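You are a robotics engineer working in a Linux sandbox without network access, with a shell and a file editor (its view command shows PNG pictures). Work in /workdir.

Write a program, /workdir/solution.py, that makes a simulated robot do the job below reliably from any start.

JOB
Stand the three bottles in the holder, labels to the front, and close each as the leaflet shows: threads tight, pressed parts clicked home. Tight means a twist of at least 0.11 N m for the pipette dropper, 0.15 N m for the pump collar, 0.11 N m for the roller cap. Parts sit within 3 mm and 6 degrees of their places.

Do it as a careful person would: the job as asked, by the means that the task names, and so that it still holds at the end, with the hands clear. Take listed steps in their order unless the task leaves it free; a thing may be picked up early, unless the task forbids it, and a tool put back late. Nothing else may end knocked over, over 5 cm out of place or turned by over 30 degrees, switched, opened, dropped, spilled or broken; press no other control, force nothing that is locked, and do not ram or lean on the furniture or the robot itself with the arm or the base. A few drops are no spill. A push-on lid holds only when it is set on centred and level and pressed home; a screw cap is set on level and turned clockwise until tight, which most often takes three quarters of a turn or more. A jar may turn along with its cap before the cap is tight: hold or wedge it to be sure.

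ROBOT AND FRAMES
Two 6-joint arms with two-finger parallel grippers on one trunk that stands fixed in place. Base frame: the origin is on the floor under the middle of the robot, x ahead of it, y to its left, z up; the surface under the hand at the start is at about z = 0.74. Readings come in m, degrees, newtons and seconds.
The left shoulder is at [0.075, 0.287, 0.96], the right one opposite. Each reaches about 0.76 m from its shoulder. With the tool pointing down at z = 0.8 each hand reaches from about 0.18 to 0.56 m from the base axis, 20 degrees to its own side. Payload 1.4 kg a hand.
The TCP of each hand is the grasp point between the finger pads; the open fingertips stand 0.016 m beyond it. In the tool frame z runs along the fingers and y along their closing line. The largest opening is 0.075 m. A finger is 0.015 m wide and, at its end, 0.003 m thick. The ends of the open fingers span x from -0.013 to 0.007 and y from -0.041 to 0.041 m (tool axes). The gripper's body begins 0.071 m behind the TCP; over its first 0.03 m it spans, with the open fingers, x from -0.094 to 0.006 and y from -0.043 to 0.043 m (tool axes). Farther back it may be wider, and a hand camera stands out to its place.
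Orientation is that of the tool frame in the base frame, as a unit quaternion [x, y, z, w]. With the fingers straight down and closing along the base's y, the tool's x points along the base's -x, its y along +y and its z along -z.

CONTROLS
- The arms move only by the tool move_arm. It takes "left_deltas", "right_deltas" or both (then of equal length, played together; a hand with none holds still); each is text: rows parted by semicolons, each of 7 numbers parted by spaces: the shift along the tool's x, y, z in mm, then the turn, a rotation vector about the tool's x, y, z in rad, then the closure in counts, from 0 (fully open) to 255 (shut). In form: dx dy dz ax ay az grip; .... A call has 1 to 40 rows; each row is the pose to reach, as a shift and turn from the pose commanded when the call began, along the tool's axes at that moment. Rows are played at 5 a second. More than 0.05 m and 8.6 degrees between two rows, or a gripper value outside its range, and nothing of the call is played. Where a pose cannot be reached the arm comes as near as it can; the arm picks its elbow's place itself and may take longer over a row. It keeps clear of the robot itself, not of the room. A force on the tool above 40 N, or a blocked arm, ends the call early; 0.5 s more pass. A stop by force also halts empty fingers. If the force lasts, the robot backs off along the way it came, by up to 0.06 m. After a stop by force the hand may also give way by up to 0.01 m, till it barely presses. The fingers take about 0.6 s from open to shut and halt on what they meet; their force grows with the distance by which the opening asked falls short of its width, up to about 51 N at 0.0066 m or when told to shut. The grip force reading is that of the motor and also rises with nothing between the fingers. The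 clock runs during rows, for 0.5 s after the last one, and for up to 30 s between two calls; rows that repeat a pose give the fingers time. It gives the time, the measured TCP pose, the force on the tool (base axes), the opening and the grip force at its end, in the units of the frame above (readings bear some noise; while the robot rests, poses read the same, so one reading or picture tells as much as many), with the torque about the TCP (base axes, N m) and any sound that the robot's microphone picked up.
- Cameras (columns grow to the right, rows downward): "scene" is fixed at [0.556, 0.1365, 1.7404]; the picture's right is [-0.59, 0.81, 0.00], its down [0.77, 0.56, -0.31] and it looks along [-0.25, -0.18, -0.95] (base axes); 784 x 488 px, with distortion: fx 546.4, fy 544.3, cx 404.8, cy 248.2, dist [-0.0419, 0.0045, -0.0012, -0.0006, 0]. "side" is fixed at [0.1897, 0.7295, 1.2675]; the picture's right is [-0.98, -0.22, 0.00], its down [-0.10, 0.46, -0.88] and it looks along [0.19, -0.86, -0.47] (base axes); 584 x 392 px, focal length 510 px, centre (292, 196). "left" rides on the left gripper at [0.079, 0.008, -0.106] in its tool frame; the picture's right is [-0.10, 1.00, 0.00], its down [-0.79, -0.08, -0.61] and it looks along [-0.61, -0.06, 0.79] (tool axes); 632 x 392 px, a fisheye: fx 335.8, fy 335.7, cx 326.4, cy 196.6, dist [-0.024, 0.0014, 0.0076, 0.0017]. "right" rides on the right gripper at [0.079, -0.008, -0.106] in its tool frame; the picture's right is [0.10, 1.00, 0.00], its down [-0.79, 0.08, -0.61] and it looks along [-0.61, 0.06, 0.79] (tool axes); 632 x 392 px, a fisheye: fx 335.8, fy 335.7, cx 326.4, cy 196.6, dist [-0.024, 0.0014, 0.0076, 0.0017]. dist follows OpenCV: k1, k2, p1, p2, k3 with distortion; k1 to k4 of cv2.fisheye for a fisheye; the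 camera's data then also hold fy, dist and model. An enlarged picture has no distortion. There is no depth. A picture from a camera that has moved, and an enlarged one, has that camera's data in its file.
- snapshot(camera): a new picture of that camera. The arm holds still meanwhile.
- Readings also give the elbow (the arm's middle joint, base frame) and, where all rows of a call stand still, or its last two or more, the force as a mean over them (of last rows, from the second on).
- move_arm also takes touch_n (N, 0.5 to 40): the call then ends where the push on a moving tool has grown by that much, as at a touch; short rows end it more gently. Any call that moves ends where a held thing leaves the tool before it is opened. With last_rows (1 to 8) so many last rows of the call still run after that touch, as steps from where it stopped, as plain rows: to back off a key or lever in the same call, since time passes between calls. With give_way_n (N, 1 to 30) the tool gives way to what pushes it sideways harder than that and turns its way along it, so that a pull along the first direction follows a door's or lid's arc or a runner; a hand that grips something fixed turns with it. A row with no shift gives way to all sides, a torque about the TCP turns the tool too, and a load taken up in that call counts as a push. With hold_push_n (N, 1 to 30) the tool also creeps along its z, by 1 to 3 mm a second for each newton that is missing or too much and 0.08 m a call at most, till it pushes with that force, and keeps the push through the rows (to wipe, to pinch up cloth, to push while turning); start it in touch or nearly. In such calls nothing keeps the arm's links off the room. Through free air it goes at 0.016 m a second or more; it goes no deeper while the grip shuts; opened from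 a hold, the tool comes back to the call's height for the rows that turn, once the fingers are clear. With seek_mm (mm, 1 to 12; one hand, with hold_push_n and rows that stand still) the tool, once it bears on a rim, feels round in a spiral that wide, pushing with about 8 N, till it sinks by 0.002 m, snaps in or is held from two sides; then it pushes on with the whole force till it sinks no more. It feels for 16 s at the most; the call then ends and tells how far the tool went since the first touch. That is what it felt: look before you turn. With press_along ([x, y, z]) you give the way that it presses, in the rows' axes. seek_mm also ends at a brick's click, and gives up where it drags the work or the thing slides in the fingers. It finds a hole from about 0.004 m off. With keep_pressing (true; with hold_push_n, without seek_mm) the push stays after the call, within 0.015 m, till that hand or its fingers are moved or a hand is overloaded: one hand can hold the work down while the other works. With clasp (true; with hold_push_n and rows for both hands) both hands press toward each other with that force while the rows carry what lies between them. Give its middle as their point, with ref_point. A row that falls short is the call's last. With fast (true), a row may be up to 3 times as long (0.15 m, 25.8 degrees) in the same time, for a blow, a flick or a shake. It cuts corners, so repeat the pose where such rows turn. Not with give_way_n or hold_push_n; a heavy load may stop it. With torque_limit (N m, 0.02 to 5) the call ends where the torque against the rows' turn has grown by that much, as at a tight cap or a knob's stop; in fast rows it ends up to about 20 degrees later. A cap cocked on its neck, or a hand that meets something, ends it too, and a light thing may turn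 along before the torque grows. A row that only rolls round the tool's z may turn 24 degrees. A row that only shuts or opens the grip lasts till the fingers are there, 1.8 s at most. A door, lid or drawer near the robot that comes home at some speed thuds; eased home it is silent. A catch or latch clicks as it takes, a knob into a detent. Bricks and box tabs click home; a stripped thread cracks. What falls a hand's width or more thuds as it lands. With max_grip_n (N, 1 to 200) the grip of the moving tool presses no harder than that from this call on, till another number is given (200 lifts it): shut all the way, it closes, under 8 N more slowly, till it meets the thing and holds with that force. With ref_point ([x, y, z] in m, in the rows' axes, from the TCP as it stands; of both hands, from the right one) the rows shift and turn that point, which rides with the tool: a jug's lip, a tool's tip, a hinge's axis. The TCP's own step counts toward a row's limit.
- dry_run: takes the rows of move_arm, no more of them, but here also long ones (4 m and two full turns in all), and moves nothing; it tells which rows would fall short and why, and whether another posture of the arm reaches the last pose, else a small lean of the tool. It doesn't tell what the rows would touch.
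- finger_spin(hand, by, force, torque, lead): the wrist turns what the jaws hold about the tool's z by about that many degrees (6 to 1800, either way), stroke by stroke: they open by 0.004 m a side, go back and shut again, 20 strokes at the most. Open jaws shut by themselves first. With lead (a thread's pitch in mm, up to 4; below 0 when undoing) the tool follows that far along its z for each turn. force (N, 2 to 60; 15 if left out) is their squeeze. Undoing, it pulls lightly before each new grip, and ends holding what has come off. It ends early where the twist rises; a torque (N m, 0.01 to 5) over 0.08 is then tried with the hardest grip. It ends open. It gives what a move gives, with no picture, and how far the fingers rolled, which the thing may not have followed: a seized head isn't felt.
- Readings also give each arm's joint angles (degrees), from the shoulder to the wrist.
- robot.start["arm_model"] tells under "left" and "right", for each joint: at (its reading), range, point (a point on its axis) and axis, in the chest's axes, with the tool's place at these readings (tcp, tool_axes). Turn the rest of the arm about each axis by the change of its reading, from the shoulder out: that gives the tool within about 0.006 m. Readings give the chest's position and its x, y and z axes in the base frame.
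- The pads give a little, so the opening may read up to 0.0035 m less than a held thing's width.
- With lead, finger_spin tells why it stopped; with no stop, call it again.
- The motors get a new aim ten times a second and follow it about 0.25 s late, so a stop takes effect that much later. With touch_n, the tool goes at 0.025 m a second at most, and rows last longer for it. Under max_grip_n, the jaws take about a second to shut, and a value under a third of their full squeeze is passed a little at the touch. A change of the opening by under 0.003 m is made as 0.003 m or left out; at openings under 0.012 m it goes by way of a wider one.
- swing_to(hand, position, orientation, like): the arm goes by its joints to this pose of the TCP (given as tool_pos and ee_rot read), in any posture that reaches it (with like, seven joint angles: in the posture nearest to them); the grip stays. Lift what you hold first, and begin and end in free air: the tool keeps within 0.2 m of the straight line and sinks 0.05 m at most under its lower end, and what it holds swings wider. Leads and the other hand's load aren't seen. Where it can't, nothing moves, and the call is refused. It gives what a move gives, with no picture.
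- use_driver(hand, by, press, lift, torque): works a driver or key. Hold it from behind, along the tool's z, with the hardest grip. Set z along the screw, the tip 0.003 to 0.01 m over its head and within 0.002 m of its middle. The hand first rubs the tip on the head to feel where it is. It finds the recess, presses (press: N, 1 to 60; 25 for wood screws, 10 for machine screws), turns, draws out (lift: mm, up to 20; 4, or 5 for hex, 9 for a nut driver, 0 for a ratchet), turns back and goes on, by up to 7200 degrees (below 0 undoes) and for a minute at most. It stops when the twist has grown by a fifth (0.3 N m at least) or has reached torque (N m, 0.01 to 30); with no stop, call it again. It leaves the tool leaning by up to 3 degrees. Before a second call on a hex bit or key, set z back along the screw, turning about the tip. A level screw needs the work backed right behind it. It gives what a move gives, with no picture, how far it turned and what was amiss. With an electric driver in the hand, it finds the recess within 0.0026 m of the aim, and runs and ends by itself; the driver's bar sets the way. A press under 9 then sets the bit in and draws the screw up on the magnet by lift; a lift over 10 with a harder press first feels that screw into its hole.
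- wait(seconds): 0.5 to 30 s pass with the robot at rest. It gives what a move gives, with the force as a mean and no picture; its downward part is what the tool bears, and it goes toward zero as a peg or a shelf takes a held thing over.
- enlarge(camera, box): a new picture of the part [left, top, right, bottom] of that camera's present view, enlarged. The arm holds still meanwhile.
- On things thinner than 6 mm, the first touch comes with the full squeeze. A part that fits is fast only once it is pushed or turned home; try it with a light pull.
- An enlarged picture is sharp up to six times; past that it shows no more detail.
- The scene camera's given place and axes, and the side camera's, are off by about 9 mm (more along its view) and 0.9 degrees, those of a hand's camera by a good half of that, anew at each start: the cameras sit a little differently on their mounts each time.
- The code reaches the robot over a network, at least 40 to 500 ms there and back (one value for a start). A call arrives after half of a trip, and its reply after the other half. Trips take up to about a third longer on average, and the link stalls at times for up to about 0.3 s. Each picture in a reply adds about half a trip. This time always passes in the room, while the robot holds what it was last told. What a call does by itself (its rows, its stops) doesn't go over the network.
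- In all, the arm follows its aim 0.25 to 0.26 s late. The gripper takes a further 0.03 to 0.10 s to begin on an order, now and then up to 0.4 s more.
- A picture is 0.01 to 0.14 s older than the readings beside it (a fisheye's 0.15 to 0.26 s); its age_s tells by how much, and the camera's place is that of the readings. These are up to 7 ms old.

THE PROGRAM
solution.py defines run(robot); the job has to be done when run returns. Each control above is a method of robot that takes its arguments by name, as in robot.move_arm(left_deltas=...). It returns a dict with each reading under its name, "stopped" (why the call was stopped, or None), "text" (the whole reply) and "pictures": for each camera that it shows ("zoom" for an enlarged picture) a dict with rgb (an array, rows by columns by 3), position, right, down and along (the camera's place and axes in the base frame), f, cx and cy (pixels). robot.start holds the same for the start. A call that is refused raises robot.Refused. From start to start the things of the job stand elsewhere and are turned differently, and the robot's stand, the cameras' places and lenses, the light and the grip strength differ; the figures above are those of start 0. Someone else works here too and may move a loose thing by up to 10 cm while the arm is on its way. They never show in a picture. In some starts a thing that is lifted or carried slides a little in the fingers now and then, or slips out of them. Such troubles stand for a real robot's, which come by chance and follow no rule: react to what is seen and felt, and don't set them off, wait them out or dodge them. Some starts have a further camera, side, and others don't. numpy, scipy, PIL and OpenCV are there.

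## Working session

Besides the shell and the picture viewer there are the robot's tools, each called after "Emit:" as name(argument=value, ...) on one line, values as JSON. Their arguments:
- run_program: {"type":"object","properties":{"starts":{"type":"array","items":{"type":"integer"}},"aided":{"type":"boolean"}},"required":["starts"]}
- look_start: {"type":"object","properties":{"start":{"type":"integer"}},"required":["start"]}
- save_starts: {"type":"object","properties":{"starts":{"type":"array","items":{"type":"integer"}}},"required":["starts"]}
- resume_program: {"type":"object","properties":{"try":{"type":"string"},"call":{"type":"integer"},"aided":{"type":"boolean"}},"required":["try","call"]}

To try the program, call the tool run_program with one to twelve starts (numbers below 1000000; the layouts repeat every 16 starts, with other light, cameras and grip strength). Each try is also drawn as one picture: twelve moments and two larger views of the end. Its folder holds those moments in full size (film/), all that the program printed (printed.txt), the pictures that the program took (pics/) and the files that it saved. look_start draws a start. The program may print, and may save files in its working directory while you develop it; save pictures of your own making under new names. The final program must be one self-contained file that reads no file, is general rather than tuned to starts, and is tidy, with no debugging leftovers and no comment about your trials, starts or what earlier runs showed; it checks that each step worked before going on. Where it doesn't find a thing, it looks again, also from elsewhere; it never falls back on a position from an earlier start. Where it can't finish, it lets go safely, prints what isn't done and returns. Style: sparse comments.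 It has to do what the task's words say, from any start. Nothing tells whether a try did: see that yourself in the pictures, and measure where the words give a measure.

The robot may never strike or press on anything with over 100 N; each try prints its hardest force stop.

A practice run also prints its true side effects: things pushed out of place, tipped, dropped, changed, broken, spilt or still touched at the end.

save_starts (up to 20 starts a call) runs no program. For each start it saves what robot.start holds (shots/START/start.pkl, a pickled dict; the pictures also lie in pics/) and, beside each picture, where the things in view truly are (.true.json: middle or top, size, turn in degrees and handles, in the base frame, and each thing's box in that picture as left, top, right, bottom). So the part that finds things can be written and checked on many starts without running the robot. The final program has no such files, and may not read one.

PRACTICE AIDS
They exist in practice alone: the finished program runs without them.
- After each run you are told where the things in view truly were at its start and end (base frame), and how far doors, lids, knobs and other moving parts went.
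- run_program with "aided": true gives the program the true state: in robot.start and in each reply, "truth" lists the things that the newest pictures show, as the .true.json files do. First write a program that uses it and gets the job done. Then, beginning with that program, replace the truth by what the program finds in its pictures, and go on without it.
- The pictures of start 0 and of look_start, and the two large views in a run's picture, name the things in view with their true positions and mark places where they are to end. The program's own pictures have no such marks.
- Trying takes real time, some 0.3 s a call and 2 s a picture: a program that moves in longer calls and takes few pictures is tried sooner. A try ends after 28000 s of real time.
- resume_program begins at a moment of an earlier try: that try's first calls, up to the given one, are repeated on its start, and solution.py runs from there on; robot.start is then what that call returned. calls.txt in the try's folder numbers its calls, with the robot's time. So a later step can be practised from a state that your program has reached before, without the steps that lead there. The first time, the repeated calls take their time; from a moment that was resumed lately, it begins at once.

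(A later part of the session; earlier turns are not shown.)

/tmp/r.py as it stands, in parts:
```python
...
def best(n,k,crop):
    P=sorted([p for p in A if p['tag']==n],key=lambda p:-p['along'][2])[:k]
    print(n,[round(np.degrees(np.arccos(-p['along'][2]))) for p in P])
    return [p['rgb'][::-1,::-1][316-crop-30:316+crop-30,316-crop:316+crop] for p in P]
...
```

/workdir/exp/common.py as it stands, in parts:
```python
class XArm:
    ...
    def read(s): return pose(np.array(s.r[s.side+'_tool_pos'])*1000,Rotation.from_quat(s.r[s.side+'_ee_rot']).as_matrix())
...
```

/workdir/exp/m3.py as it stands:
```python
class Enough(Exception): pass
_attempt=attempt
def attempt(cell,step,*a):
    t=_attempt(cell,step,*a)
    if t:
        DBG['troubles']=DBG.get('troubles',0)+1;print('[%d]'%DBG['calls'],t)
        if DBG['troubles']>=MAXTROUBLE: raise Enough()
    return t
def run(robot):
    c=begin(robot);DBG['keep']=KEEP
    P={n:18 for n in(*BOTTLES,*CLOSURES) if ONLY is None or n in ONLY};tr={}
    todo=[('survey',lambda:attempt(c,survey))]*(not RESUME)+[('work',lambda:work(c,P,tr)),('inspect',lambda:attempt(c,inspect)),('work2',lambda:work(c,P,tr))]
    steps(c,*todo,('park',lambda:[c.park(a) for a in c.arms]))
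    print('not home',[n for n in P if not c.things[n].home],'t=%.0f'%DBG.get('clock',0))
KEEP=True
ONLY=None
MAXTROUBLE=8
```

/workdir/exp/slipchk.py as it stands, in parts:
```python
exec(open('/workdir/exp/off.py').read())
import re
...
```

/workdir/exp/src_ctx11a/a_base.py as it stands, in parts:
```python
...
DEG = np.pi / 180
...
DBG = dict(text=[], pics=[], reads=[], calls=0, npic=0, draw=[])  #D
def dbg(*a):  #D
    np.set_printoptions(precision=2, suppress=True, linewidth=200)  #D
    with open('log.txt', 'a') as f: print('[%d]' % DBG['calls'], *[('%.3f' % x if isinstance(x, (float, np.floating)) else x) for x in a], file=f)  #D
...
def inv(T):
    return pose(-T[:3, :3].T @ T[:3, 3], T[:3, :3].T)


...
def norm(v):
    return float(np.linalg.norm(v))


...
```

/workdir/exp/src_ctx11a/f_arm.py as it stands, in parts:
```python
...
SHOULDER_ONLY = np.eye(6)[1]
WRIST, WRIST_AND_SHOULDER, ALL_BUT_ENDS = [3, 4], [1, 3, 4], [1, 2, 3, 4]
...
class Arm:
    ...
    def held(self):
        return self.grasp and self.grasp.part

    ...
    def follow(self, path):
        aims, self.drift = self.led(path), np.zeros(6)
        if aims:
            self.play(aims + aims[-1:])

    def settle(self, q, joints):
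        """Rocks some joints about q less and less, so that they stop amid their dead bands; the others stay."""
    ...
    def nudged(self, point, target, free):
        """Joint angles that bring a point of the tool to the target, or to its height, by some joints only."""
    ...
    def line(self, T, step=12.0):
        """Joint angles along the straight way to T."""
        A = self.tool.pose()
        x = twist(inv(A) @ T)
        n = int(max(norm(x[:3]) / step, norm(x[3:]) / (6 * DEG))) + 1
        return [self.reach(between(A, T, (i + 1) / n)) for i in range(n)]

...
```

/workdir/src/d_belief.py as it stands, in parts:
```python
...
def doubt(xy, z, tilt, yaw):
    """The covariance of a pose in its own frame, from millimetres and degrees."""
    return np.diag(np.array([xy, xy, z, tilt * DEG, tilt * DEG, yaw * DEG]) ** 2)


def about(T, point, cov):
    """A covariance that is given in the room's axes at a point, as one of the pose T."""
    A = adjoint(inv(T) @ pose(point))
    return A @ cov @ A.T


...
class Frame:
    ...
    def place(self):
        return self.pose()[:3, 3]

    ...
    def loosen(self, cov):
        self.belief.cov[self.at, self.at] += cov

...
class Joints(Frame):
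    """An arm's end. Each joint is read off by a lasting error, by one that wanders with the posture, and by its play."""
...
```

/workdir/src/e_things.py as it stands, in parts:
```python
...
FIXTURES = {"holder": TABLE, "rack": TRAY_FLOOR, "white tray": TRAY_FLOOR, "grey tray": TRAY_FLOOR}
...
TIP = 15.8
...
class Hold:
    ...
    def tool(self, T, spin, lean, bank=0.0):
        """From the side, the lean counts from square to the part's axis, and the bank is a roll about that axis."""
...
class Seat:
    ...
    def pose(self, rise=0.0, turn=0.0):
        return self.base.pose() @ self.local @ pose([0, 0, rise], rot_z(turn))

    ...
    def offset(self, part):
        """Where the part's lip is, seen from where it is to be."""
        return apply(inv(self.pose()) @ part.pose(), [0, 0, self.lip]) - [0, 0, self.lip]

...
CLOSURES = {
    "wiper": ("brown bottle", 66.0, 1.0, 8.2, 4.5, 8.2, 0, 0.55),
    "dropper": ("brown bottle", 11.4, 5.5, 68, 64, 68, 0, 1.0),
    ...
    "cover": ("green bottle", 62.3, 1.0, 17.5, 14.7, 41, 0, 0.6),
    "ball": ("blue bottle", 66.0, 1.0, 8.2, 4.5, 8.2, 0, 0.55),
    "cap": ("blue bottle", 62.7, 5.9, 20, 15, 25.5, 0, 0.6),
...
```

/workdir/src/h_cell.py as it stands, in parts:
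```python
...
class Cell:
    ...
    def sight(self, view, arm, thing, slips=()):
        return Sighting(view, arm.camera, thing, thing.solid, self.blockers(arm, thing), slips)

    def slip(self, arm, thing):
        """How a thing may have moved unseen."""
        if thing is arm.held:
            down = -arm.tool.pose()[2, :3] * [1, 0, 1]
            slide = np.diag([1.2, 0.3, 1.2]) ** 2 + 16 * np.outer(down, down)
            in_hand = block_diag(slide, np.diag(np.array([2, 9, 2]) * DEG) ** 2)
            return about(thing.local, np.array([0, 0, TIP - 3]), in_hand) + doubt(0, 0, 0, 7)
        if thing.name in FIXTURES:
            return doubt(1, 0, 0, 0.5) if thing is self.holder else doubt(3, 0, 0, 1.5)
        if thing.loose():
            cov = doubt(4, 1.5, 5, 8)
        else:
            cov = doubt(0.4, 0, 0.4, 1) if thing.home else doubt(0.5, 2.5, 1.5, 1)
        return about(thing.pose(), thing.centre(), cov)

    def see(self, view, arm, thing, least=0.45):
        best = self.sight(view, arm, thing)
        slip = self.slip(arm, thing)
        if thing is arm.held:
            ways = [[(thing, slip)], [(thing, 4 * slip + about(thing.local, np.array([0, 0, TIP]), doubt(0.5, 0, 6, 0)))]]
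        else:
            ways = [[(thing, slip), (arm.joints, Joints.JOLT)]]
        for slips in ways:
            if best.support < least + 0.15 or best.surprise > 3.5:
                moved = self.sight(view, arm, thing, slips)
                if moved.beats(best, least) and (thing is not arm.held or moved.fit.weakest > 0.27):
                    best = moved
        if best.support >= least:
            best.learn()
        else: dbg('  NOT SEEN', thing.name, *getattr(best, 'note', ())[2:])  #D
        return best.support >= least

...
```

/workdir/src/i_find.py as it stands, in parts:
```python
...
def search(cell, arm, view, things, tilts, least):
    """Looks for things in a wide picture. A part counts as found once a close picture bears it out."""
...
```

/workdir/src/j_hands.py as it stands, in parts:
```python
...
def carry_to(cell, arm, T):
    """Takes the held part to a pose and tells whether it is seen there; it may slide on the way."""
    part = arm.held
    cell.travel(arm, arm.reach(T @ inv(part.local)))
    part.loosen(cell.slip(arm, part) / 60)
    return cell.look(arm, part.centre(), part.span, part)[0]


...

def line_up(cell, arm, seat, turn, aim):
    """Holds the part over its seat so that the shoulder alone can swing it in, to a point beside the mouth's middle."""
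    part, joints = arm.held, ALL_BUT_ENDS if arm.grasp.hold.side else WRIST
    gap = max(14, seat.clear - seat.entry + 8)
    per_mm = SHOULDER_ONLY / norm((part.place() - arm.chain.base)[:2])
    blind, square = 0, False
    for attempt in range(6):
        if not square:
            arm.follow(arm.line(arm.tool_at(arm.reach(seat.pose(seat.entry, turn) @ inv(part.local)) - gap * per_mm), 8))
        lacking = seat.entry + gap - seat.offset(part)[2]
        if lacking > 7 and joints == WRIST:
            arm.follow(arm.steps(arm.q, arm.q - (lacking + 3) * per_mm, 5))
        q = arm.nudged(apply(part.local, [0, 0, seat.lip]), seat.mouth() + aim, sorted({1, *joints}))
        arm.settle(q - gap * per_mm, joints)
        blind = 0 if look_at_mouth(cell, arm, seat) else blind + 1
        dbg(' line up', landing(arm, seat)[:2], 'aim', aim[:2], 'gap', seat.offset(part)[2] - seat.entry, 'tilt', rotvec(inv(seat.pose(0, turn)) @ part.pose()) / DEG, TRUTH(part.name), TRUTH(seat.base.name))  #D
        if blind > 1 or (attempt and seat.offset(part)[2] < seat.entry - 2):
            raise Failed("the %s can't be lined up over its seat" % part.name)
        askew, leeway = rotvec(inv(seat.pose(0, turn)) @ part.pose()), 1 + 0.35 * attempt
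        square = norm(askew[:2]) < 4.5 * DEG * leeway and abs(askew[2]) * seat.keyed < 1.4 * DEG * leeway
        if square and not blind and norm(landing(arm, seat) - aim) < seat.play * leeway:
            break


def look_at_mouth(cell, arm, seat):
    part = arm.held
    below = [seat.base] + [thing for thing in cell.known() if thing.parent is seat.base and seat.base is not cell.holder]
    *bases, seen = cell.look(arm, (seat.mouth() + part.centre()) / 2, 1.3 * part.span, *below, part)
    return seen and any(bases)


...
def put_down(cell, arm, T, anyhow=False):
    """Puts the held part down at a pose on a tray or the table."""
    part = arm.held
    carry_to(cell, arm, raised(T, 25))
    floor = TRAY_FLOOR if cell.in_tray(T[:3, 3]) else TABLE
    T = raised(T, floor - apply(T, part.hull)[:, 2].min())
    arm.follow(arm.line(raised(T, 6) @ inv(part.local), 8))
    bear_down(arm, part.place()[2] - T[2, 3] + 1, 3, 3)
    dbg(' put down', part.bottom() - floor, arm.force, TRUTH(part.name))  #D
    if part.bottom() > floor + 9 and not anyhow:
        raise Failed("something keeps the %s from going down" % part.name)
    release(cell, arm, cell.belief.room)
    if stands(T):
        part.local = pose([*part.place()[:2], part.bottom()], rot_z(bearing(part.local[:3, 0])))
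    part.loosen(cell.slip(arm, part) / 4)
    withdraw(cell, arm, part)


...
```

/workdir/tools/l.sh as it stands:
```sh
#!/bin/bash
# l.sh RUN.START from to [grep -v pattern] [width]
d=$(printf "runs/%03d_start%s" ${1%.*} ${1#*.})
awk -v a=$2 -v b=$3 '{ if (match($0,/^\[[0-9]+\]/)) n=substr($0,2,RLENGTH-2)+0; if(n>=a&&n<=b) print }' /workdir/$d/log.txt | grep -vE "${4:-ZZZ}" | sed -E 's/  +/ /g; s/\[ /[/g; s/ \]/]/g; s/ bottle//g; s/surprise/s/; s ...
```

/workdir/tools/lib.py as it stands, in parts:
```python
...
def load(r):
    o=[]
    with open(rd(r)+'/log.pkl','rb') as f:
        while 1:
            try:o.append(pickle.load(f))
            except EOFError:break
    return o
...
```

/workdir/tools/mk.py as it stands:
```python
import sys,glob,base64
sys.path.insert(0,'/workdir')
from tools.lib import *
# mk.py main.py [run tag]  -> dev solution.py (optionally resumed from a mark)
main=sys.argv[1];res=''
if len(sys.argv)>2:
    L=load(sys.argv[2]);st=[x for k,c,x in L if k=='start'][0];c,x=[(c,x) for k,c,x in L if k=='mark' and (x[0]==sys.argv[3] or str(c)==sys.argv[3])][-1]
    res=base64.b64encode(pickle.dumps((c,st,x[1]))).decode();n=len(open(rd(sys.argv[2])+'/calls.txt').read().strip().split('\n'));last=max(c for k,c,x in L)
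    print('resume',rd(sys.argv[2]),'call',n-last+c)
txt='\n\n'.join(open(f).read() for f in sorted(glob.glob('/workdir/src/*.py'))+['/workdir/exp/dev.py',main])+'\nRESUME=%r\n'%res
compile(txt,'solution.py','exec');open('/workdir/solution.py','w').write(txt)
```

```bash
cd /workdir && cat > /tmp/e5.py <<'EOF'
import sys; sys.path.insert(0,'/workdir')
from tools.ed import *
sub('src/e_things.py','"wiper": ("brown bottle", 66.0, 1.0, 8.2, 4.5,','"wiper": ("brown bottle", 66.0, 1.0, 8.2, 6.2,')
sub('src/e_things.py','"ball": ("blue bottle", 66.0, 1.0, 8.2, 4.5,','"ball": ("blue bottle", 66.0, 1.0, 8.2, 5.2,')
cut('src/h_cell.py','''    def slip(self, arm, thing):''','''        if thing.name in FIXTURES:
            return doubt(1, 0, 0, 0.5)''','''    def slide(self, arm, across=1.2, scale=1.0):
        """How the held part may have slid in the fingers, mostly down, and turned in them."""
        down = -arm.tool.pose()[2, :3] * [1, 0, 1]
        shift = np.diag([across, 0.3 * scale, across]) ** 2 + 16 * np.outer(down, down)
        in_hand = block_diag(shift, np.diag(np.array([2 * scale, 9, 2]) * scale * DEG) ** 2)
        return about(arm.held.local, np.array([0, 0, TIP - 3]), in_hand) + doubt(0, 0, 0, 7 * scale)

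    def slip(self, thing):
        """How a thing at rest may have moved unseen."""
''')
cut('src/h_cell.py','''        best = self.sight(view, arm, thing)
''','''        for slips in ways:''','''        best = self.sight(view, arm, thing)
        if thing is arm.held:
            ways = [[(thing, self.slide(arm))]] + [[(thing, self.slide(arm, 7, 2))]] * (best.support < least)
        else:
            ways = [[(thing, self.slip(thing)), (arm.joints, Joints.JOLT)]]
''')
sub('src/j_hands.py','part.loosen(cell.slip(arm, part) / 60)','part.loosen(cell.slide(arm, 4) / 60)')
sub('src/j_hands.py','part.loosen(cell.slip(arm, part) / 4)','part.loosen(cell.slip(part) / 4)')
sub('src/j_hands.py','''def line_up(cell, arm, seat, turn, aim):''','''def come_over(cell, arm, seat, turn):
    """Brings the held part squarely over what stands up from its base."""
    part = arm.held
    for _ in range(3):
        T = seat.pose(seat.clear + 10, turn)
        arm.follow(arm.line(T @ inv(part.local), 8))
        arm.settle(arm.nudged(part.local[:3, 3], T[:3, 3], WRIST_AND_SHOULDER), WRIST)
        if look_at_mouth(cell, arm, seat) and norm(seat.offset(part)[:2]) < 2.5:
            break
    dbg(' come over', seat.offset(part))  #D


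def line_up(cell, arm, seat, turn, aim):''')
sub('src/j_hands.py','''    gap = max(14, seat.clear - seat.entry + 8)
    per_mm = SHOULDER_ONLY / norm((part.place() - arm.chain.base)[:2])
''','''    reach = norm((part.place() - arm.chain.base)[:2])
    gap, per_mm = max(14, seat.clear - seat.entry + 8), SHOULDER_ONLY / reach
    if part.name == "cover" and reach < 420:
        # So near the shoulder the arc is too flat to get past the button, so it begins round that.
        gap = 11
        if seat.offset(part)[2] > seat.clear - 6:
            come_over(cell, arm, seat, turn)
''')
EOF
python3 /tmp/e5.py; grep -n "slip(" src/*.py | cut -c1-120;  python3 exp/slipchk.py 35.20 35.34 36.66 35.23 2>&1 | cut -c1-140 | sed 's/| old[^|]*//'; python3 - <<'EOF'
import re,glob,numpy as np
for d in sorted(glob.glob('/workdir/runs/03[0-6]_start*')):
    L=open(d+'/log.txt').read()
    m=re.findall(r'PLAN cover [\d.]+ (left|right)[^\n]*None',L);g=re.search(r'cover[^\n]*<green +\[ *(\d+) +(-?\d+)',L)
    if m and g:
        n=len(re.findall(r'swung in[^\n]*entry 17.5',L));x,y=map(int,g.groups());print(d[-11:].replace('start','').replace('s/',''),m[0][0],round(np.hypot(x-75,y-(287 if m[0]=='left' else -287))),n,end=' | ')
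EOF
```

```text
src/h_cell.py:72:    def slip(self, thing):
src/h_cell.py:87:            ways = [[(thing, self.slip(thing)), (arm.joints, Joints.JOLT)]]
src/j_hands.py:330:    part.loosen(cell.slip(part) / 4)
35.20 159 cover | plain 0.52 0.42 n212 s1.9 | new   SLIP 0.5 0.4 n 212 s 1.0 [-0.1 0.3 -0. -0.0 0.1 -0.1] 
35.34 131 cover | plain 0.20 0.04 n206 s0.8 | new   SLIP 0.6 0.3 n 211 s 1.7 [-10.9 -13.4 2.3 -23.4 19.6 1.1] 
35.34 132 cover | plain 0.40 0.05 n219 s2.4 | new NOT  0.4 0.0 n 219 s 2.4 [ 0.1 -0.3 0.2 -0.0 -0.3 0.0] 
35.34 133 cover | plain 0.58 0.16 n165 s1.0 | new   0.5 0.1 n 165 s 1.0 [ 0.1 0.3 -0.1 0.0 0.0 -0.0] 
36.66 140 cover | plain 0.20 0.04 n205 s3.2 | new   SLIP 0.7 0.5 n 214 s 2.4 [-14.8 -17.8 9.3 -25.6 20.2 -2.6] 
36.66 147 cover | plain 0.39 0.21 n178 s1.1 | new   SLIP 0.6 0.5 n 215 s 1.3 [-4.2 -5.7 2.3 0.9 -0.1 2.4 ] 
36.66 152 cover | plain 0.20 0.02 n152 s1.9 | new   SLIP 0.6 0.3 n 193 s 1.9 [ -6.1 -6.8 1.3 -11.5 9.7 -1.1 ] 
36.66 164 cover | plain 0.55 0.03 n254 s4.5 | new   SLIP 0.7 0.6 n 270 s 1.9 [-0.7 -2.1 0.5 -0.0 0.4 0.2] 
36.66 184 cap | plain 0.48 0.33 n297 s1.1 | new   SLIP 0.5 0.3 n 316 s 0.2 [ 0.4 0.2 -0.0 0.6 -0.9 -0.0] 
35.23 23 brown  | plain 0.00 0.44 n444 s8.4 | new   SLIP 0.7 0.4 n 446 s 1.3 [ 0.0 0.1 -4.9 -0.4 -0.1 0.2] 
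35.23 65 blue b | plain 0.55 0.34 n196 s2.7 | new   SLIP 0.7 0.4 n 193 s 1.7 [ 8.5 -0.5 0.5 -0.4 -7.3 -0.2] 
35.23 158 cover | plain 0.44 0.29 n212 s0.7 | new   SLIP 0.5 0.3 n 206 s 2.2 [ 2.9 -0.0 1.2 0.2 -0.6 0.0] 
35.23 159 cover | plain 0.00 0.21 n215 s8.4 | new NOT  0.4 0.2 n 215 s 8.4 [ 1.2 0.0 1.0 -0.2 -0.1 0.0] 
35.23 297 cover | plain 0.85 0.75 n330 s5.3 | new   SLIP 0.8 0.7 n 331 s 1.0 [ 1.1 0.1 -3.4 0.2 -1.0 -0.1] 
35.23 309 cover | plain 0.60 0.13 n303 s3.7 | new   SLIP 0.8 0.7 n 301 s 0.5 [-0.2 -0.0 -1.9 -0. 0.4 -0.0] 
35.23 318 cover | plain 0.60 0.12 n303 s4.5 | new   SLIP 0.8 0.5 n 301 s 0.5 [-0.1 0.0 -2.2 0.0 0.3 -0.0] 
030_49 l 550 1 | 030_50 r 330 2 | 030_56 l 429 1 | 030_63 l 508 1 | 031_41 r 402 1 | 031_42 r 442 1 | 031_43 r 541 1 | 031_44 l 480 1 | 031_46 l 573 1 | 031_53 r 389 1 | 032_48 l 503 1 | 032_51 r 469 1 | 032_54 r 389 1 | 032_61 l 487 1 | 035_20 r 488 9 | 035_23 l 556 31 | 035_24 l 429 1 | 035_31 l 509 1 | 035_33 l 550 1 | 035_34 r 330 3 | 036_66 r 330 4 | 036_67 r 469 1 | 036_71 r 426 1 | 036_72 l 428 1 | 036_79 l 509 1 | 
```

```bash
cd /workdir && sed -i 's/part.name == "cover" and reach < 420/part.name == "cover" and reach < 375/' src/j_hands.py && python3 - <<'EOF'
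import json,glob
for s in range(16):
    for f in glob.glob(f'/workdir/shots/{s}/pics/*scene.true.json'):
        j=json.load(open(f))
        for t in (j if isinstance(j,list) else j['things']):
            if t['name']=='capping holder': print(s,round(t['centre'][0]*1000),round(t['centre'][1]*1000),t['yaw'],end=' | ')
EOF
cat exp/m3.py > exp/drop2.py; cat >> exp/drop2.py <<'EOF'
MAXTROUBLE=14
PLANNED={}
DROPS=[]
_begin=begin
def begin(robot):
    c=_begin(robot);h=DBG['truth']['holder'];DROPS.extend(PLANNED.get(round(h['centre'][0]*1000)*1000+abs(round(h['yaw'])),[]));print('drops',DROPS);return c
EOF
sed -n '/^_play=Arm.play/,$p' exp/drop.py >> exp/drop2.py
```

```text
0 390 -100 -134.0 | 1 476 -91 113.0 | 2 391 -190 -172.0 | 3 493 -75 -154.0 | 4 544 -163 -22.0 | 5 441 -154 21.0 | 6 426 -129 -63.0 | 7 461 -114 -36.0 | 8 392 3 -97.0 | 9 469 -193 124.0 | 10 478 -116 -64.0 | 11 586 -122 -85.0 | 12 499 60 -11.0 | 13 417 -61 -34.0 | 14 522 -71 150.0 | 15 513 33 -66.0 | 
```

```bash
cd /workdir && python3 - <<'EOF'
s=open('exp/drop2.py').read()
s=s.replace("PLANNED={}","PLANNED={(390,-100):['wiper','collar'],(476,-91):['dropper','button'],(426,-129):['pump','cover'],(478,-116):['ball','cap','wiper']}")
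s=s.replace("DROPS.extend(PLANNED.get(round(h['centre'][0]*1000)*1000+abs(round(h['yaw'])),[]))","DROPS.extend(sum([v for k,v in PLANNED.items() if norm(np.array(h['centre'][:2])*1000-k)<4],[]))")
s=s.replace("c=_begin(robot);h=DBG['truth']['holder'];","c=_begin(robot);h=DBG['truth'].get('holder',dict(centre=[0,0]));")
open('exp/drop2.py','w').write(s)
EOF
python3 tools/mk.py exp/drop2.py; python3 -c "import ast;ast.parse(open('solution.py').read())"
```

```text
(no output)
```

Emit:
run_program(starts=[82,95,64,65,70,74], aided=true)

```text
start 82: the program ran to its end; ended at 1070 s after 505 calls; force stops 0; side effects: none; picture: runs/037_start82/film.png
truly, at the start (base frame, m): capping holder middle [0.391, -0.19, 0.758], turned -172.0 degrees; dropper show bottle middle [0.533, 0.057, 0.781], turned -86.0 degrees; spray show bottle middle [0.457, 0.136, 0.781], turned -86.0 degrees; roller show bottle middle [0.532, 0.141, 0.781], turned -86.0 degrees; spray pump middle [0.483, -0.41, 0.789], turned -92.0 degrees; neck wiper middle [0.419, -0.322, 0.75], turned -92.0 degrees; pipette dropper middle [0.32, -0.43, 0.757], turned 35.0 degrees; pump collar middle [0.416, -0.422, 0.751], turned -92.0 degrees; spray button middle [0.344, -0.37, 0.751], turned -92.0 degrees; spray cover middle [0.391, 0.131, 0.767], turned -86.0 degrees; roller ball middle [0.417, -0.372, 0.755], turned -92.0 degrees; roller cap middle [0.418, 0.049, 0.759], turned -86.0 degrees; closure tray middle [0.412, -0.372, 0.774], turned -92.0 degrees; face cloth middle [0.596, 0.366, 0.758], its own corners [[0.694, 0.454, 0.756], [0.505, 0.455, 0.747], [0.496, 0.303, 0.747], [0.694, 0.276, 0.751]], 39% lying open; face cloth tray middle [0.595, 0.365, 0.76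], turned -90.0 degrees; show bottle tray middle [0.465, 0.094, 0.745], turned -86.0 degrees
truly, at the end (base frame, m): capping holder middle [0.391, -0.19, 0.758], turned -172.0 degrees; dropper show bottle middle [0.455, -0.186, 0.791], turned -175.0 degrees; spray show bottle middle [0.391, -0.194, 0.791], turned -172.0 degrees; roller show bottle middle [0.328, -0.203, 0.791], turned -175.0 degrees; spray pump middle [0.391, -0.194, 0.809], turned -62.0 degrees; neck wiper middle [0.455, -0.186, 0.827], turned -71.0 degrees; pipette dropper middle [0.455, -0.186, 0.815], turned 101.0 degrees; pump collar middle [0.391, -0.194, 0.827], turned -84.0 degrees; spray button middle [0.391, -0.194, 0.85], turned -54.0 degrees; spray cover middle [0.391, -0.194, 0.84], turned -121.0 degrees; roller ball middle [0.328, -0.203, 0.831], turned -66.0 degrees; roller cap middle [0.328, -0.203, 0.832], turned -111.0 degrees
drops []
[141] the wiper isn't where it should be
not home [] t=1070

start 95: the program ran to its end; ended at 1508 s after 783 calls; force stops 0; side effects: none; picture: runs/037_start95/film.png
truly, at the start (base frame, m): capping holder middle [0.513, 0.033, 0.758], turned -66.0 degrees; dropper show bottle middle [0.577, 0.238, 0.781], turned -96.0 degrees; spray show bottle middle [0.515, 0.328, 0.781], turned -96.0 degrees; roller show bottle middle [0.59, 0.321, 0.781], turned -96.0 degrees; spray pump middle [0.538, -0.257, 0.789], turned -90.0 degrees; neck wiper middle [0.476, -0.166, 0.751], turned -71.0 degrees; pipette dropper middle [0.481, -0.142, 0.761], turned 31.0 degrees; pump collar middle [0.471, -0.271, 0.751], turned -90.0 degrees; spray button middle [0.398, -0.22, 0.751], turned -90.0 degrees; spray cover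 middle [0.448, 0.335, 0.767], turned -96.0 degrees; roller ball middle [0.471, -0.221, 0.755], turned -90.0 degrees; roller cap middle [0.462, 0.249, 0.759], turned -96.0 degrees; show bottle tray middle [0.516, 0.286, 0.745], turned -96.0 degrees; closure tray middle [0.466, -0.221, 0.774], turned -90.0 degrees
truly, at the end (base frame, m): capping holder middle [0.513, 0.033, 0.758], turned -66.0 degrees; dropper show bottle middle [0.491, 0.093, 0.791], turned -69.0 degrees; spray show bottle middle [0.516, 0.034, 0.791], turned -66.0 degrees; roller show bottle middle [0.542, -0.024, 0.791], turned -69.0 degrees; spray pump middle [0.515, 0.034, 0.809], turned -57.0 degrees; neck wiper middle [0.491, 0.093, 0.827], turned -132.0 degrees; pipette dropper middle [0.491, 0.093, 0.815], turned 111.0 degrees; pump collar middle [0.516, 0.034, 0.827], turned -78.0 degrees; spray button middle [0.515, 0.034, 0.85], turned -71.0 degrees; spray cover middle [0.516, 0.034, 0.84], turned -126.0 degrees; roller ball middle [0.542, -0.024, 0.831], turned -144.0 degrees; roller cap middle [0.542, -0.024, 0.832], turned -126.0 degrees
drops []
[169] the wiper isn't where it should be
[208] the wiper isn't where it should be
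[525] the ball isn't where it should be
not home [] t=1508

start 64: the program ran to its end; ended at 1284 s after 623 calls; force stops 0; side effects: none; picture: runs/037_start64/film.png
truly, at the start (base frame, m): capping holder middle [0.39, -0.1, 0.758], turned -134.0 degrees; dropper show bottle middle [0.471, 0.17, 0.781], turned -86.0 degrees; spray show bottle middle [0.395, 0.249, 0.781], turned -86.0 degrees; roller show bottle middle [0.47, 0.254, 0.781], turned -86.0 degrees; spray pump middle [0.442, -0.356, 0.789], turned -90.0 degrees; neck wiper middle [0.375, -0.271, 0.75], turned -91.0 degrees; pipette dropper middle [0.362, -0.264, 0.756], turned -162.0 degrees; pump collar middle [0.375, -0.37, 0.751], turned -90.0 degrees; spray button middle [0.302, -0.32, 0.751], turned -90.0 degrees; spray cover middle [0.328, 0.244, 0.767], turned -86.0 degrees; roller ball middle [0.375, -0.32, 0.755], turned -90.0 degrees; roller cap middle [0.356, 0.162, 0.759], turned -86.0 degrees; show bottle tray middle [0.403, 0.207, 0.745], turned -86.0 degrees; closure tray middle [0.37, -0.32, 0.774], turned -90.0 degrees; face cloth middle [0.546, 0.416, 0.758], its own corners [[0.644, 0.504, 0.756], [0.455, 0.505, 0.747], [0.446, 0.353, 0.747], [0.644, 0.326, 0.751]], 39% lying open; face cloth tray middle [0.545, 0.415, 0.76], turned -90.0 degrees
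truly, at the end (base frame, m): capping holder middle [0.39, -0.1, 0.758], turned -134.0 degrees; dropper show bottle middle [0.437, -0.056, 0.791], turned -136.0 degrees; spray show bottle middle [0.393, -0.103, 0.791], turned -133.0 degrees; roller show bottle middle [0.349, -0.149, 0.791], turned -136.0 degrees; spray pump middle [0.393, -0.103, 0.809], turned -53.0 degrees; neck wiper middle [0.437, -0.056, 0.827], turned -59.0 degrees; pipette dropper middle [0.437, -0.056, 0.815], turned 124.0 degrees; pump collar middle [0.393, -0.103, 0.827], turned -70.0 degrees; spray button middle [0.393, -0.103, 0.85], turned -13.0 degrees; spray cover middle [0.393, -0.103, 0.84], turned -92.0 degrees; roller ball middle [0.349, -0.149, 0.831], turned -63.0 degrees; roller cap middle [0.349, -0.149, 0.832], turned -123.0 degrees
drops ['wiper', 'collar']
[145] dropped wiper in row 5
[277] dropped collar in row 6
[397] the collar isn't where it should be
[524] the ball isn't where it should be
not home [] t=1284

start 65: the program ran to its end; ended at 1035 s after 508 calls; force stops 0; side effects: dropper top on the floor; picture: runs/037_start65/film.png
truly, at the start (base frame, m): capping holder middle [0.476, -0.091, 0.758], turned 113.0 degrees; dropper show bottle middle [0.489, 0.099, 0.781], turned -116.0 degrees; spray show bottle middle [0.463, 0.206, 0.781], turned -116.0 degrees; roller show bottle middle [0.53, 0.173, 0.781], turned -116.0 degrees; spray pump middle [0.492, -0.356, 0.789], turned -90.0 degrees; neck wiper middle [0.425, -0.27, 0.75], turned -90.0 degrees; pipette dropper middle [0.39, -0.47, 0.752], turned 108.0 degrees; pump collar middle [0.425, -0.37, 0.751], turned -90.0 degrees; spray button middle [0.352, -0.32, 0.751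], turned -90.0 degrees; spray cover middle [0.403, 0.235, 0.767], turned -116.0 degrees; roller ball middle [0.425, -0.32, 0.755], turned -90.0 degrees; roller cap middle [0.386, 0.15, 0.759], turned -116.0 degrees; closure tray middle [0.42, -0.32, 0.774], turned -90.0 degrees; face cloth middle [0.596, 0.416, 0.758], its own corners [[0.694, 0.504, 0.756], [0.505, 0.505, 0.747], [0.496, 0.353, 0.747], [0.694, 0.326, 0.751]], 39% lying open; face cloth tray middle [0.595, 0.415, 0.76], turned -90.0 degrees; show bottle tray middle [0.449, 0.166, 0.745], turned -116.0 degrees
truly, at the end (base frame, m): capping holder middle [0.476, -0.091, 0.758], turned 113.0 degrees; dropper show bottle middle [0.497, -0.151, 0.791], turned 112.0 degrees; spray show bottle middle [0.472, -0.092, 0.791], turned 113.0 degrees; roller show bottle middle [0.448, -0.033, 0.791], turned 110.0 degrees; spray pump middle [0.472, -0.092, 0.809], turned -56.0 degrees; neck wiper middle [0.497, -0.151, 0.827], turned -78.0 degrees; pipette dropper middle [-0.005, -0.735, 0.013], turned 143.0 degrees; pump collar middle [0.472, -0.092, 0.827], turned -72.0 degrees; spray button middle [0.472, -0.092, 0.85], turned -67.0 degrees; spray cover middle [0.472, -0.092, 0.84], turned -142.0 degrees; roller ball middle [0.448, -0.033, 0.831], turned -70.0 degrees; roller cap middle [0.448, -0.033, 0.832], turned -137.0 degrees
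drops ['dropper', 'button']
[182] dropped dropper in row 6
[245] the dropper is nowhere to be seen
[349] dropped button in row 6
not home ['dropper'] t=1035

start 70: the program ran to its end; ended at 1447 s after 611 calls; force stops 0; side effects: none; picture: runs/037_start70/film.png
truly, at the start (base frame, m): capping holder middle [0.426, -0.129, 0.758], turned -63.0 degrees; dropper show bottle middle [0.52, 0.117, 0.781], turned -79.0 degrees; spray show bottle middle [0.435, 0.186, 0.781], turned -79.0 degrees; roller show bottle middle [0.509, 0.201, 0.781], turned -79.0 degrees; spray pump middle [0.492, -0.406, 0.789], turned -90.0 degrees; neck wiper middle [0.425, -0.32, 0.751], turned -91.0 degrees; pipette dropper middle [0.379, -0.333, 0.756], turned -56.0 degrees; pump collar middle [0.425, -0.42, 0.751], turned -90.0 degrees; spray button middle [0.352, -0.37, 0.751], turned -90.0 degrees; spray cover middle [0.369, 0.173, 0.767], turned -79.0 degrees; roller ball middle [0.425, -0.37, 0.755], turned -90.0 degrees; roller cap middle [0.407, 0.095, 0.759], turned -79.0 degrees; closure tray middle [0.42, -0.37, 0.774], turned -90.0 degrees; face cloth middle [0.596, 0.366, 0.758], its own corners [[0.694, 0.454, 0.756], [0.505, 0.455, 0.747], [0.496, 0.303, 0.747], [0.694, 0.276, 0.751]], 39% lying open; face cloth tray middle [0.595, 0.365, 0.76], turned -90.0 degrees; show bottle tray middle [0.448, 0.146, 0.745], turned -79.0 degrees
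truly, at the end (base frame, m): capping holder middle [0.426, -0.129, 0.758], turned -63.0 degrees; dropper show bottle middle [0.401, -0.07, 0.791], turned -65.0 degrees; spray show bottle middle [0.429, -0.126, 0.791], turned -63.0 degrees; roller show bottle middle [0.459, -0.184, 0.791], turned -65.0 degrees; spray pump middle [0.43, -0.126, 0.81], turned 128.0 degrees; neck wiper middle [0.401, -0.07, 0.827], turned -55.0 degrees; pipette dropper middle [0.401, -0.07, 0.815], turned -83.0 degrees; pump collar middle [0.425, -0.42, 0.751], turned -90.0 degrees; spray button middle [0.348, -0.369, 0.751], turned -91.0 degrees; spray cover middle [0.369, 0.173, 0.767], turned -79.0 degrees; roller ball middle [0.459, -0.184, 0.831], turned -64.0 degrees; roller cap middle [0.459, -0.184, 0.832], turned -113.0 degrees
drops ['pump', 'cover']
[285] dropped pump in row 4
[354] the pump isn't where it should be
[390] the fingers missed the pump
[395] the pump isn't where it should be
[425] the fingers missed the pump
[454] the fingers missed the pump
[466] the right arm was stopped: stopped in row 5 (right hand): the held thing left the tool; the commanded pose is now the measured one
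[478] the right arm was stopped: stopped in row 6 (right hand): the held thing left the tool; the commanded pose is now the measured one
[504] the pump isn't where it should be
not home ['pump', 'collar', 'button', 'cover'] t=1447

start 74: the program ran to its end; ended at 1909 s after 944 calls; force stops 0; side effects: none; picture: runs/037_start74/film.png
truly, at the start (base frame, m): capping holder middle [0.478, -0.116, 0.758], turned -64.0 degrees; dropper show bottle middle [0.557, 0.09, 0.781], turned -100.0 degrees; spray show bottle middle [0.503, 0.184, 0.781], turned -100.0 degrees; roller show bottle middle [0.577, 0.172, 0.781], turned -100.0 degrees; spray pump middle [0.545, -0.405, 0.789], turned -88.0 degrees; neck wiper middle [0.475, -0.322, 0.75], turned -88.0 degrees; pipette dropper middle [0.414, -0.499, 0.753], turned -96.0 degrees; pump collar middle [0.479, -0.422, 0.751], turned -88.0 degrees; spray button middle [0.404, -0.375, 0.751], turned -88.0 degrees; spray cover middle [0.437, 0.196, 0.767], turned -100.0 degrees; roller ball middle [0.477, -0.372, 0.755], turned -88.0 degrees; roller cap middle [0.444, 0.109, 0.759], turned -100.0 degrees; closure tray middle [0.472, -0.372, 0.774], turned -88.0 degrees; show bottle tray middle [0.501, 0.142, 0.745], turned -100.0 degrees; face cloth middle [0.646, 0.366, 0.758], its own corners [[0.744, 0.454, 0.756], [0.555, 0.455, 0.747], [0.546, 0.303, 0.747], [0.744, 0.276, 0.751]], 39% lying open; face cloth tray middle [0.645, 0.365, 0.76], turned -90.0 degrees
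truly, at the end (base frame, m): capping holder middle [0.478, -0.116, 0.758], turned -64.0 degrees; dropper show bottle middle [0.454, -0.057, 0.791], turned -67.0 degrees; spray show bottle middle [0.481, -0.115, 0.791], turned -64.0 degrees; roller show bottle middle [0.51, -0.172, 0.791], turned -67.0 degrees; spray pump middle [0.481, -0.115, 0.809], turned -53.0 degrees; neck wiper middle [0.454, -0.057, 0.827], turned -56.0 degrees; pipette dropper middle [0.454, -0.057, 0.815], turned -43.0 degrees; pump collar middle [0.481, -0.115, 0.827], turned -73.0 degrees; spray button middle [0.481, -0.115, 0.85], turned -54.0 degrees; spray cover middle [0.481, -0.115, 0.84], turned -125.0 degrees; roller ball middle [0.51, -0.172, 0.831], turned -155.0 degrees; roller cap middle [0.51, -0.172, 0.832], turned -126.0 degrees
drops ['ball', 'cap', 'wiper']
[158] dropped wiper in row 7
[470] the cover doesn't go in
[513] dropped ball in row 8
[583] the ball isn't where it should be
[640] the ball isn't where it should be
[696] the ball isn't where it should be
[872] dropped cap in row 7
not home [] t=1909
```

```bash
cd /workdir && bash tools/l.sh 37.70 285 560 'settle|pic |fit (holder|brown|wiper|rack|grey|white|collar|button|ball|dropper|cover|cap|green|blue)|close in|hover|turn |guess|rival|NOT SEEN (holder|white|grey|rack)|line up|PLAN direct|TEXT' 150 | grep -vE "\] fit pump sup" | sed 's/<green.*//' | head -80
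```

```text
[285] ===== pump t=545 real 684
[286] LOOK right [504.18 -320.35 740.] ['pump']
[289] LOOK right [504.18 -320.35 740.] ['pump']
[292] LOOK right [504.18 -320.35 740.] ['pump']
[294] STILL MOVING [1.58 1.49 0.63]
[297] LOOK right [504.18 -320.35 740.] ['pump']
[301] LOOK right [504.18 -320.35 740.] ['pump']
[304] LOOK right [504.18 -320.35 740.] ['pump']
[307] LOOK right [460. -250. 740.] ['pump']
[310] LOOK right [600. -250. 740.] ['pump']
[313] LOOK right [460. -500. 740.] ['pump']
[316] LOOK right [600. -500. 740.] ['pump']
[318] LOOK right [300. -250. 740.] ['pump']
[321] LOOK right [504.18 -320.35 740.] ['pump']
[324] LOOK right [504.18 -320.35 740.] ['pump']
[328] LOOK right [460. -250. 740.] ['pump']
[332] LOOK right [600. -250. 740.] ['pump']
[335] STILL MOVING [2.22 -0.02 -0.05]
[339] LOOK right [460. -500. 740.] ['pump']
[341] GLIMPSED pump [360.31 -386.52 752.03] [0.99 -0.01 0.11] <pump [352 -387 736 767] y4 t82>
[343] LOOK right [360.31 -386.52 740.] ['pump']
[345] FOUND pump [362.96 -385.21 749.67] [0.99 0.01 0.11] <pump [352 -387 736 767] y4 t82>
[345] PLAN pump 5.200 right h 9 lean -9 spin 0 bank 0 via None
[350] NOT SEEN pump sup 0.30 weak 0.15 n 382 s 2.4 [-1.68 2.47 -2.12 0.22 0.48 0.38]
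[350] TROUBLE the pump isn't where it should be
[354] ===== pump t=826 real 1115
[355] LOOK right [361.71 -383.25 740.] ['pump']
[358] LOOK right [361.71 -383.25 740.] ['pump']
[360] GLIMPSED pump [358.06 -382.64 747.51] [0.98 -0. 0.19] <pump [352 -384 732 770] y-71 t82>
[361] LOOK right [358.06 -382.64 740.] ['pump']
[365] LOOK right [358.06 -382.64 740.] ['pump']
[367] STILL MOVING [-1.58 -1.81 -1.01]
[370] LOOK right [361.71 -383.25 740.] ['pump']
[374] LOOK right [361.71 -383.25 740.] ['pump']
[376] FOUND pump [356.72 -382.45 753.09] [0.98 0.03 0.18] <pump [352 -384 732 770] y-71 t82>
[376] PLAN pump 14.670 right h 9 lean -17 spin 0 bank 0 via None
[376] PLAN pump 14.670 right h 9 lean -17 spin 0 bank 0 via None
[385] gripped 18.600 from 38.700 rows 7 force 23.900
[386] gripped 18.600 from 18.600 rows 3 force 24.000
[386] TROUBLE the fingers missed the pump
[390] ===== pump t=939 real 1269
[390] PLAN pump 26.339 right h 9 lean -9 spin 0 bank 0 via None
[390] PLAN pump 26.339 right h 9 lean -9 spin 0 bank 0 via None
[392] NOT SEEN pump SLIP sup 0.30 weak 0.18 n 240 s 1.6 [2.41 -8.78 5.57 8.4 -0.54 -1.66]
[392] TROUBLE the pump isn't where it should be
[395] ===== pump t=957 real 1292
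[396] LOOK right [356.98 -382.57 740.] ['pump']
[398] GLIMPSED pump [365.31 -387.4 753.55] [0.98 -0.03 0.19] <pump [352 -388 734 768] y51 t82>
[399] LOOK right [365.31 -387.4 740.] ['pump']
[401] LOOK right [365.31 -387.4 740.] ['pump']
[404] LOOK right [356.98 -382.57 740.] ['pump']
[407] LOOK right [356.98 -382.57 740.] ['pump']
[410] LOOK right [356.98 -382.57 740.] ['pump']
[412] GLIMPSED pump [357.71 -387.71 752.08] [0.98 -0.07 0.17] <pump [352 -388 734 768] y51 t82>
[413] LOOK right [357.71 -387.71 740.] ['pump']
[415] FOUND pump [356.67 -387.55 751.88] [0.98 -0.08 0.17] <pump [352 -388 734 768] y51 t82>
[415] PLAN pump 38.863 right h 9 lean -9 spin 0 bank 0 via None
[415] PLAN pump 38.863 right h 9 lean -9 spin 0 bank 0 via None
[417] fit pump SLIP sup 0.69 weak 0.48 n 236 s 1.0 [1.45 -0.34 7.53 -1.74 -0.91 0.03]
[421] gripped 18.200 from 37.600 rows 6 force 21.800
[422] gripped 18.200 from 18.200 rows 3 force 21.100
[422] TROUBLE the fingers missed the pump
[425] ===== pump t=1079 real 1453
[425] PLAN pump 49.608 right h 9 lean 8 spin 0 bank 0 via (array([384.96, -400.31, 744.72]), 280)
[425] PLAN pump 49.359 right h 9 lean 8 spin 0 bank 0 via (array([358.77, -387.99, 744.23]), 300)
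[433] gripped 12.000 from 38.200 rows 7 force 20.900
[435] ===== held pump t=1105 real 1484
[439] put down 1.691 [-1.9 1.8 4.] <pump [374 -372 742 765] y6 t90>
[442] left pump [384.04 -389.72 757.11] [60.55 67.8 -67.38] <pump [373 -370 734 768] y-26 t82>
[442] ===== pump t=1117 real 1498
[442] PLAN pump 43.411 right h 9 lean -24 spin 0 bank 0 via None
[442] PLAN pump 43.411 right h 9 lean -24 spin 0 bank 0 via None
[450] gripped 18.200 from 32.000 rows 5 force 22.500
[451] gripped 18.200 from 18.200 rows 3 force 22.500
[451] TROUBLE the fingers missed the pump
[454] ===== pump t=1144 real 1521
[454] PLAN pump 53.924 right h 9 lean -30 spin 0 bank 0 via None
[454] PLAN pump 53.924 right h 9 lean -30 spin 0 bank 0 via None
[456] fit pump SLIP sup 0.63 weak 0.34 n 254 s 0.8 [-1. 1.04 2.56 0.09 -3.83 0.21]
[462] TROUBLE the right arm was stopped: stopped in row 5 (right hand): the held thing left the tool; the commanded pose is now the measured one
```

```bash
cd /workdir && bash tools/l.sh 37.70 462 535 'settle|pic |fit (holder|brown|wiper|rack|grey|white|collar|button|ball|dropper|cover|cap|green|blue)|hover|turn |guess|rival|NOT SEEN (holder|white|grey|rack)|line up|PLAN direct|TEXT|close in' 150 | sed 's/<green.*//' | head -44; for c in 286 289 307 318 350 384 449; do bash tools/l.sh 37.70 $c $((c+1)) | grep " pic " | head -1; done | tr '\n' ' '; bash tools/l.sh 37.70 285 340 | grep -E "guesses|rivals" | cut -c1-200 | head -12
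```

```text
[462] TROUBLE the right arm was stopped: stopped in row 5 (right hand): the held thing left the tool; the commanded pose is now the measured one
[466] ===== pump t=1170 real 1545
[466] PLAN pump 64.518 right h 9 lean -36 spin 0 bank 0 via None
[466] PLAN pump 64.518 right h 9 lean -36 spin 0 bank 0 via None
[468] fit pump SLIP sup 0.63 weak 0.36 n 262 s 1.5 [0.92 -6.45 1.24 11.65 0.46 -1.56]
[471] fit pump sup 0.71 weak 0.13 n 402 s 1.6 [1.36 -2.33 -0.19 -0.22 0.46 -0.02]
[473] fit pump sup 0.64 weak 0.14 n 396 s 0.7 [-0.1 -0.12 -0.21 -0.04 0.24 0.]
[474] TROUBLE the right arm was stopped: stopped in row 6 (right hand): the held thing left the tool; the commanded pose is now the measured one
[478] ===== pump t=1194 real 1567
[478] PLAN pump 75.268 right h 9 lean 34 spin 180 bank 0 via None
[478] PLAN pump 75.268 right h 9 lean 34 spin 180 bank 0 via None
[480] fit pump sup 0.63 weak 0.34 n 329 s 2.4 [0.91 6.12 -0.14 -0.39 -0.59 0.95]
[483] fit pump sup 0.60 weak 0.44 n 488 s 1.6 [-0.97 -0.7 -0.99 0.05 0.06 -0.07]
[485] fit pump sup 0.59 weak 0.38 n 502 s 0.7 [-0.06 -0.12 0.11 0.04 -0.11 -0.03]
[486] gripped 11.800 from 37.800 rows 6 force 24.000
[488] fit pump sup 0.63 weak 0.35 n 340 s 3.2 [-0.32 0.53 -1.85 2.62 -0.64 0.]
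[488] ===== held pump t=1219 real 1590
[490] fit pump sup 0.56 weak 0.26 n 348 s 0.3 [0.01 -0.01 -0.11 0.07 -0.02 -0.]
[491] ===== over pump t=1227 real 1601
[494] fit pump sup 0.54 weak 0.32 n 302 s 1.5 [-0.02 0.1 0.15 0.14 -0.06 0.]
[495] swung in [-1.94 -4.41 47.53] entry 58 [-4. 1. 2.1] lag [0.01 1. -0.07 -0.2 0.02 0.02]
[496] fit pump sup 0.56 weak 0.35 n 284 s 0.9 [-0.05 -0.02 0.03 -0.05 0.1 -0.]
[496] seen [-1.51 -4.81 53.77] <pump [425 -126 815 895] y120 t2> 
[497] sink [1.64 -0.69 32.39] [-1.1 -0.3 2.8]
[498] down [2.56 -1.41 21.57] [-1.5 0.4 -0.4] <pump [428 -126 783 863] y119 t2> 
[501] NOT SEEN pump sup 0.42 weak 0.34 n 262 s 3.6 [-1.13 0.42 4.78 -1.82 -4.96 -0.01]
[501] TROUBLE the pump isn't where it should be
[504] ===== ball t=1249 real 1624
[505] LOOK right [431.56 -122.22 740.] ['pump']
[507] STILL MOVING [0.5 -0.92 2.51]
[510] LOOK right [431.56 -122.22 740.] ['pump']
[512] LOOK right [431.56 -122.22 740.] ['pump']
[513] PLAN ball 1.022 right h 10 lean 15 spin 0 bank 0 via None
[519] gripped 14.100 from 33.900 rows 5 force 35.100
[521] ===== held ball t=1296 real 1680
[524] ===== over ball t=1300 real 1685
[530] swung in [-0.12 -1.23 1.36] entry 8.200 [-2.7 -1.1 2.4] lag [0.04 1.4 -0.09 0.03 -0.01 0.02]
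[531] seen [-0.26 -0.57 1.31] <ball [457 -185 822 844] y-62 t1> <blue b [458 -184 754 829] y-63 t2>
[532] down [0.07 -0.66 1.32] [1.1 0. 1.9] <ball [457 -185 822 844] y-62 t1> <blue b [458 -184 754 829] y-63 t2>
[534] press 18 [-1.5 1. 5.6] [1.67 0.73 -1.07] True
[287] pic 112 f 553 [290] pic 114 f 546 [308] pic 125 f 548 [319] pic 132 f 552 [350] pic 152 f 708 [384] pic 169 f 734 [449] pic 194 f 757 [287] guesses (0, 90, 108, 72, 126, 54, 28) [('pump', 0.46, [359.0, -385.0], 82)]
[288] rivals [('pump', 0.0, 82)]
[290] guesses (0, 90, 108, 72, 126, 54, 28) [('pump', 0.48, [358.0, -384.0], 82)]
[291] rivals [('pump', 0.26, 82)]
[293] guesses (0, 90, 108, 72, 126, 54, 28) [('pump', 0.43, [358.0, -386.0], 82)]
[296] rivals [('pump', 0.42, 82)]
[298] guesses (0, 90, 108, 72, 126, 54, 28) [('pump', 0.45, [736.0, -333.0], 82), ('pump', 0.42, [359.0, -386.0], 82)]
[299] rivals [('pump', 0.39, 82)]
[300] rivals [('pump', 0.0, 82)]
[302] guesses (0, 90, 108, 72, 126, 54, 28) [('pump', 0.52, [358.0, -385.0], 82)]
[303] rivals [('pump', 0.2, 82)]
[305] guesses (0, 90, 108, 72, 126, 54, 28) [('pump', 0.52, [358.0, -388.0], 82)]
```

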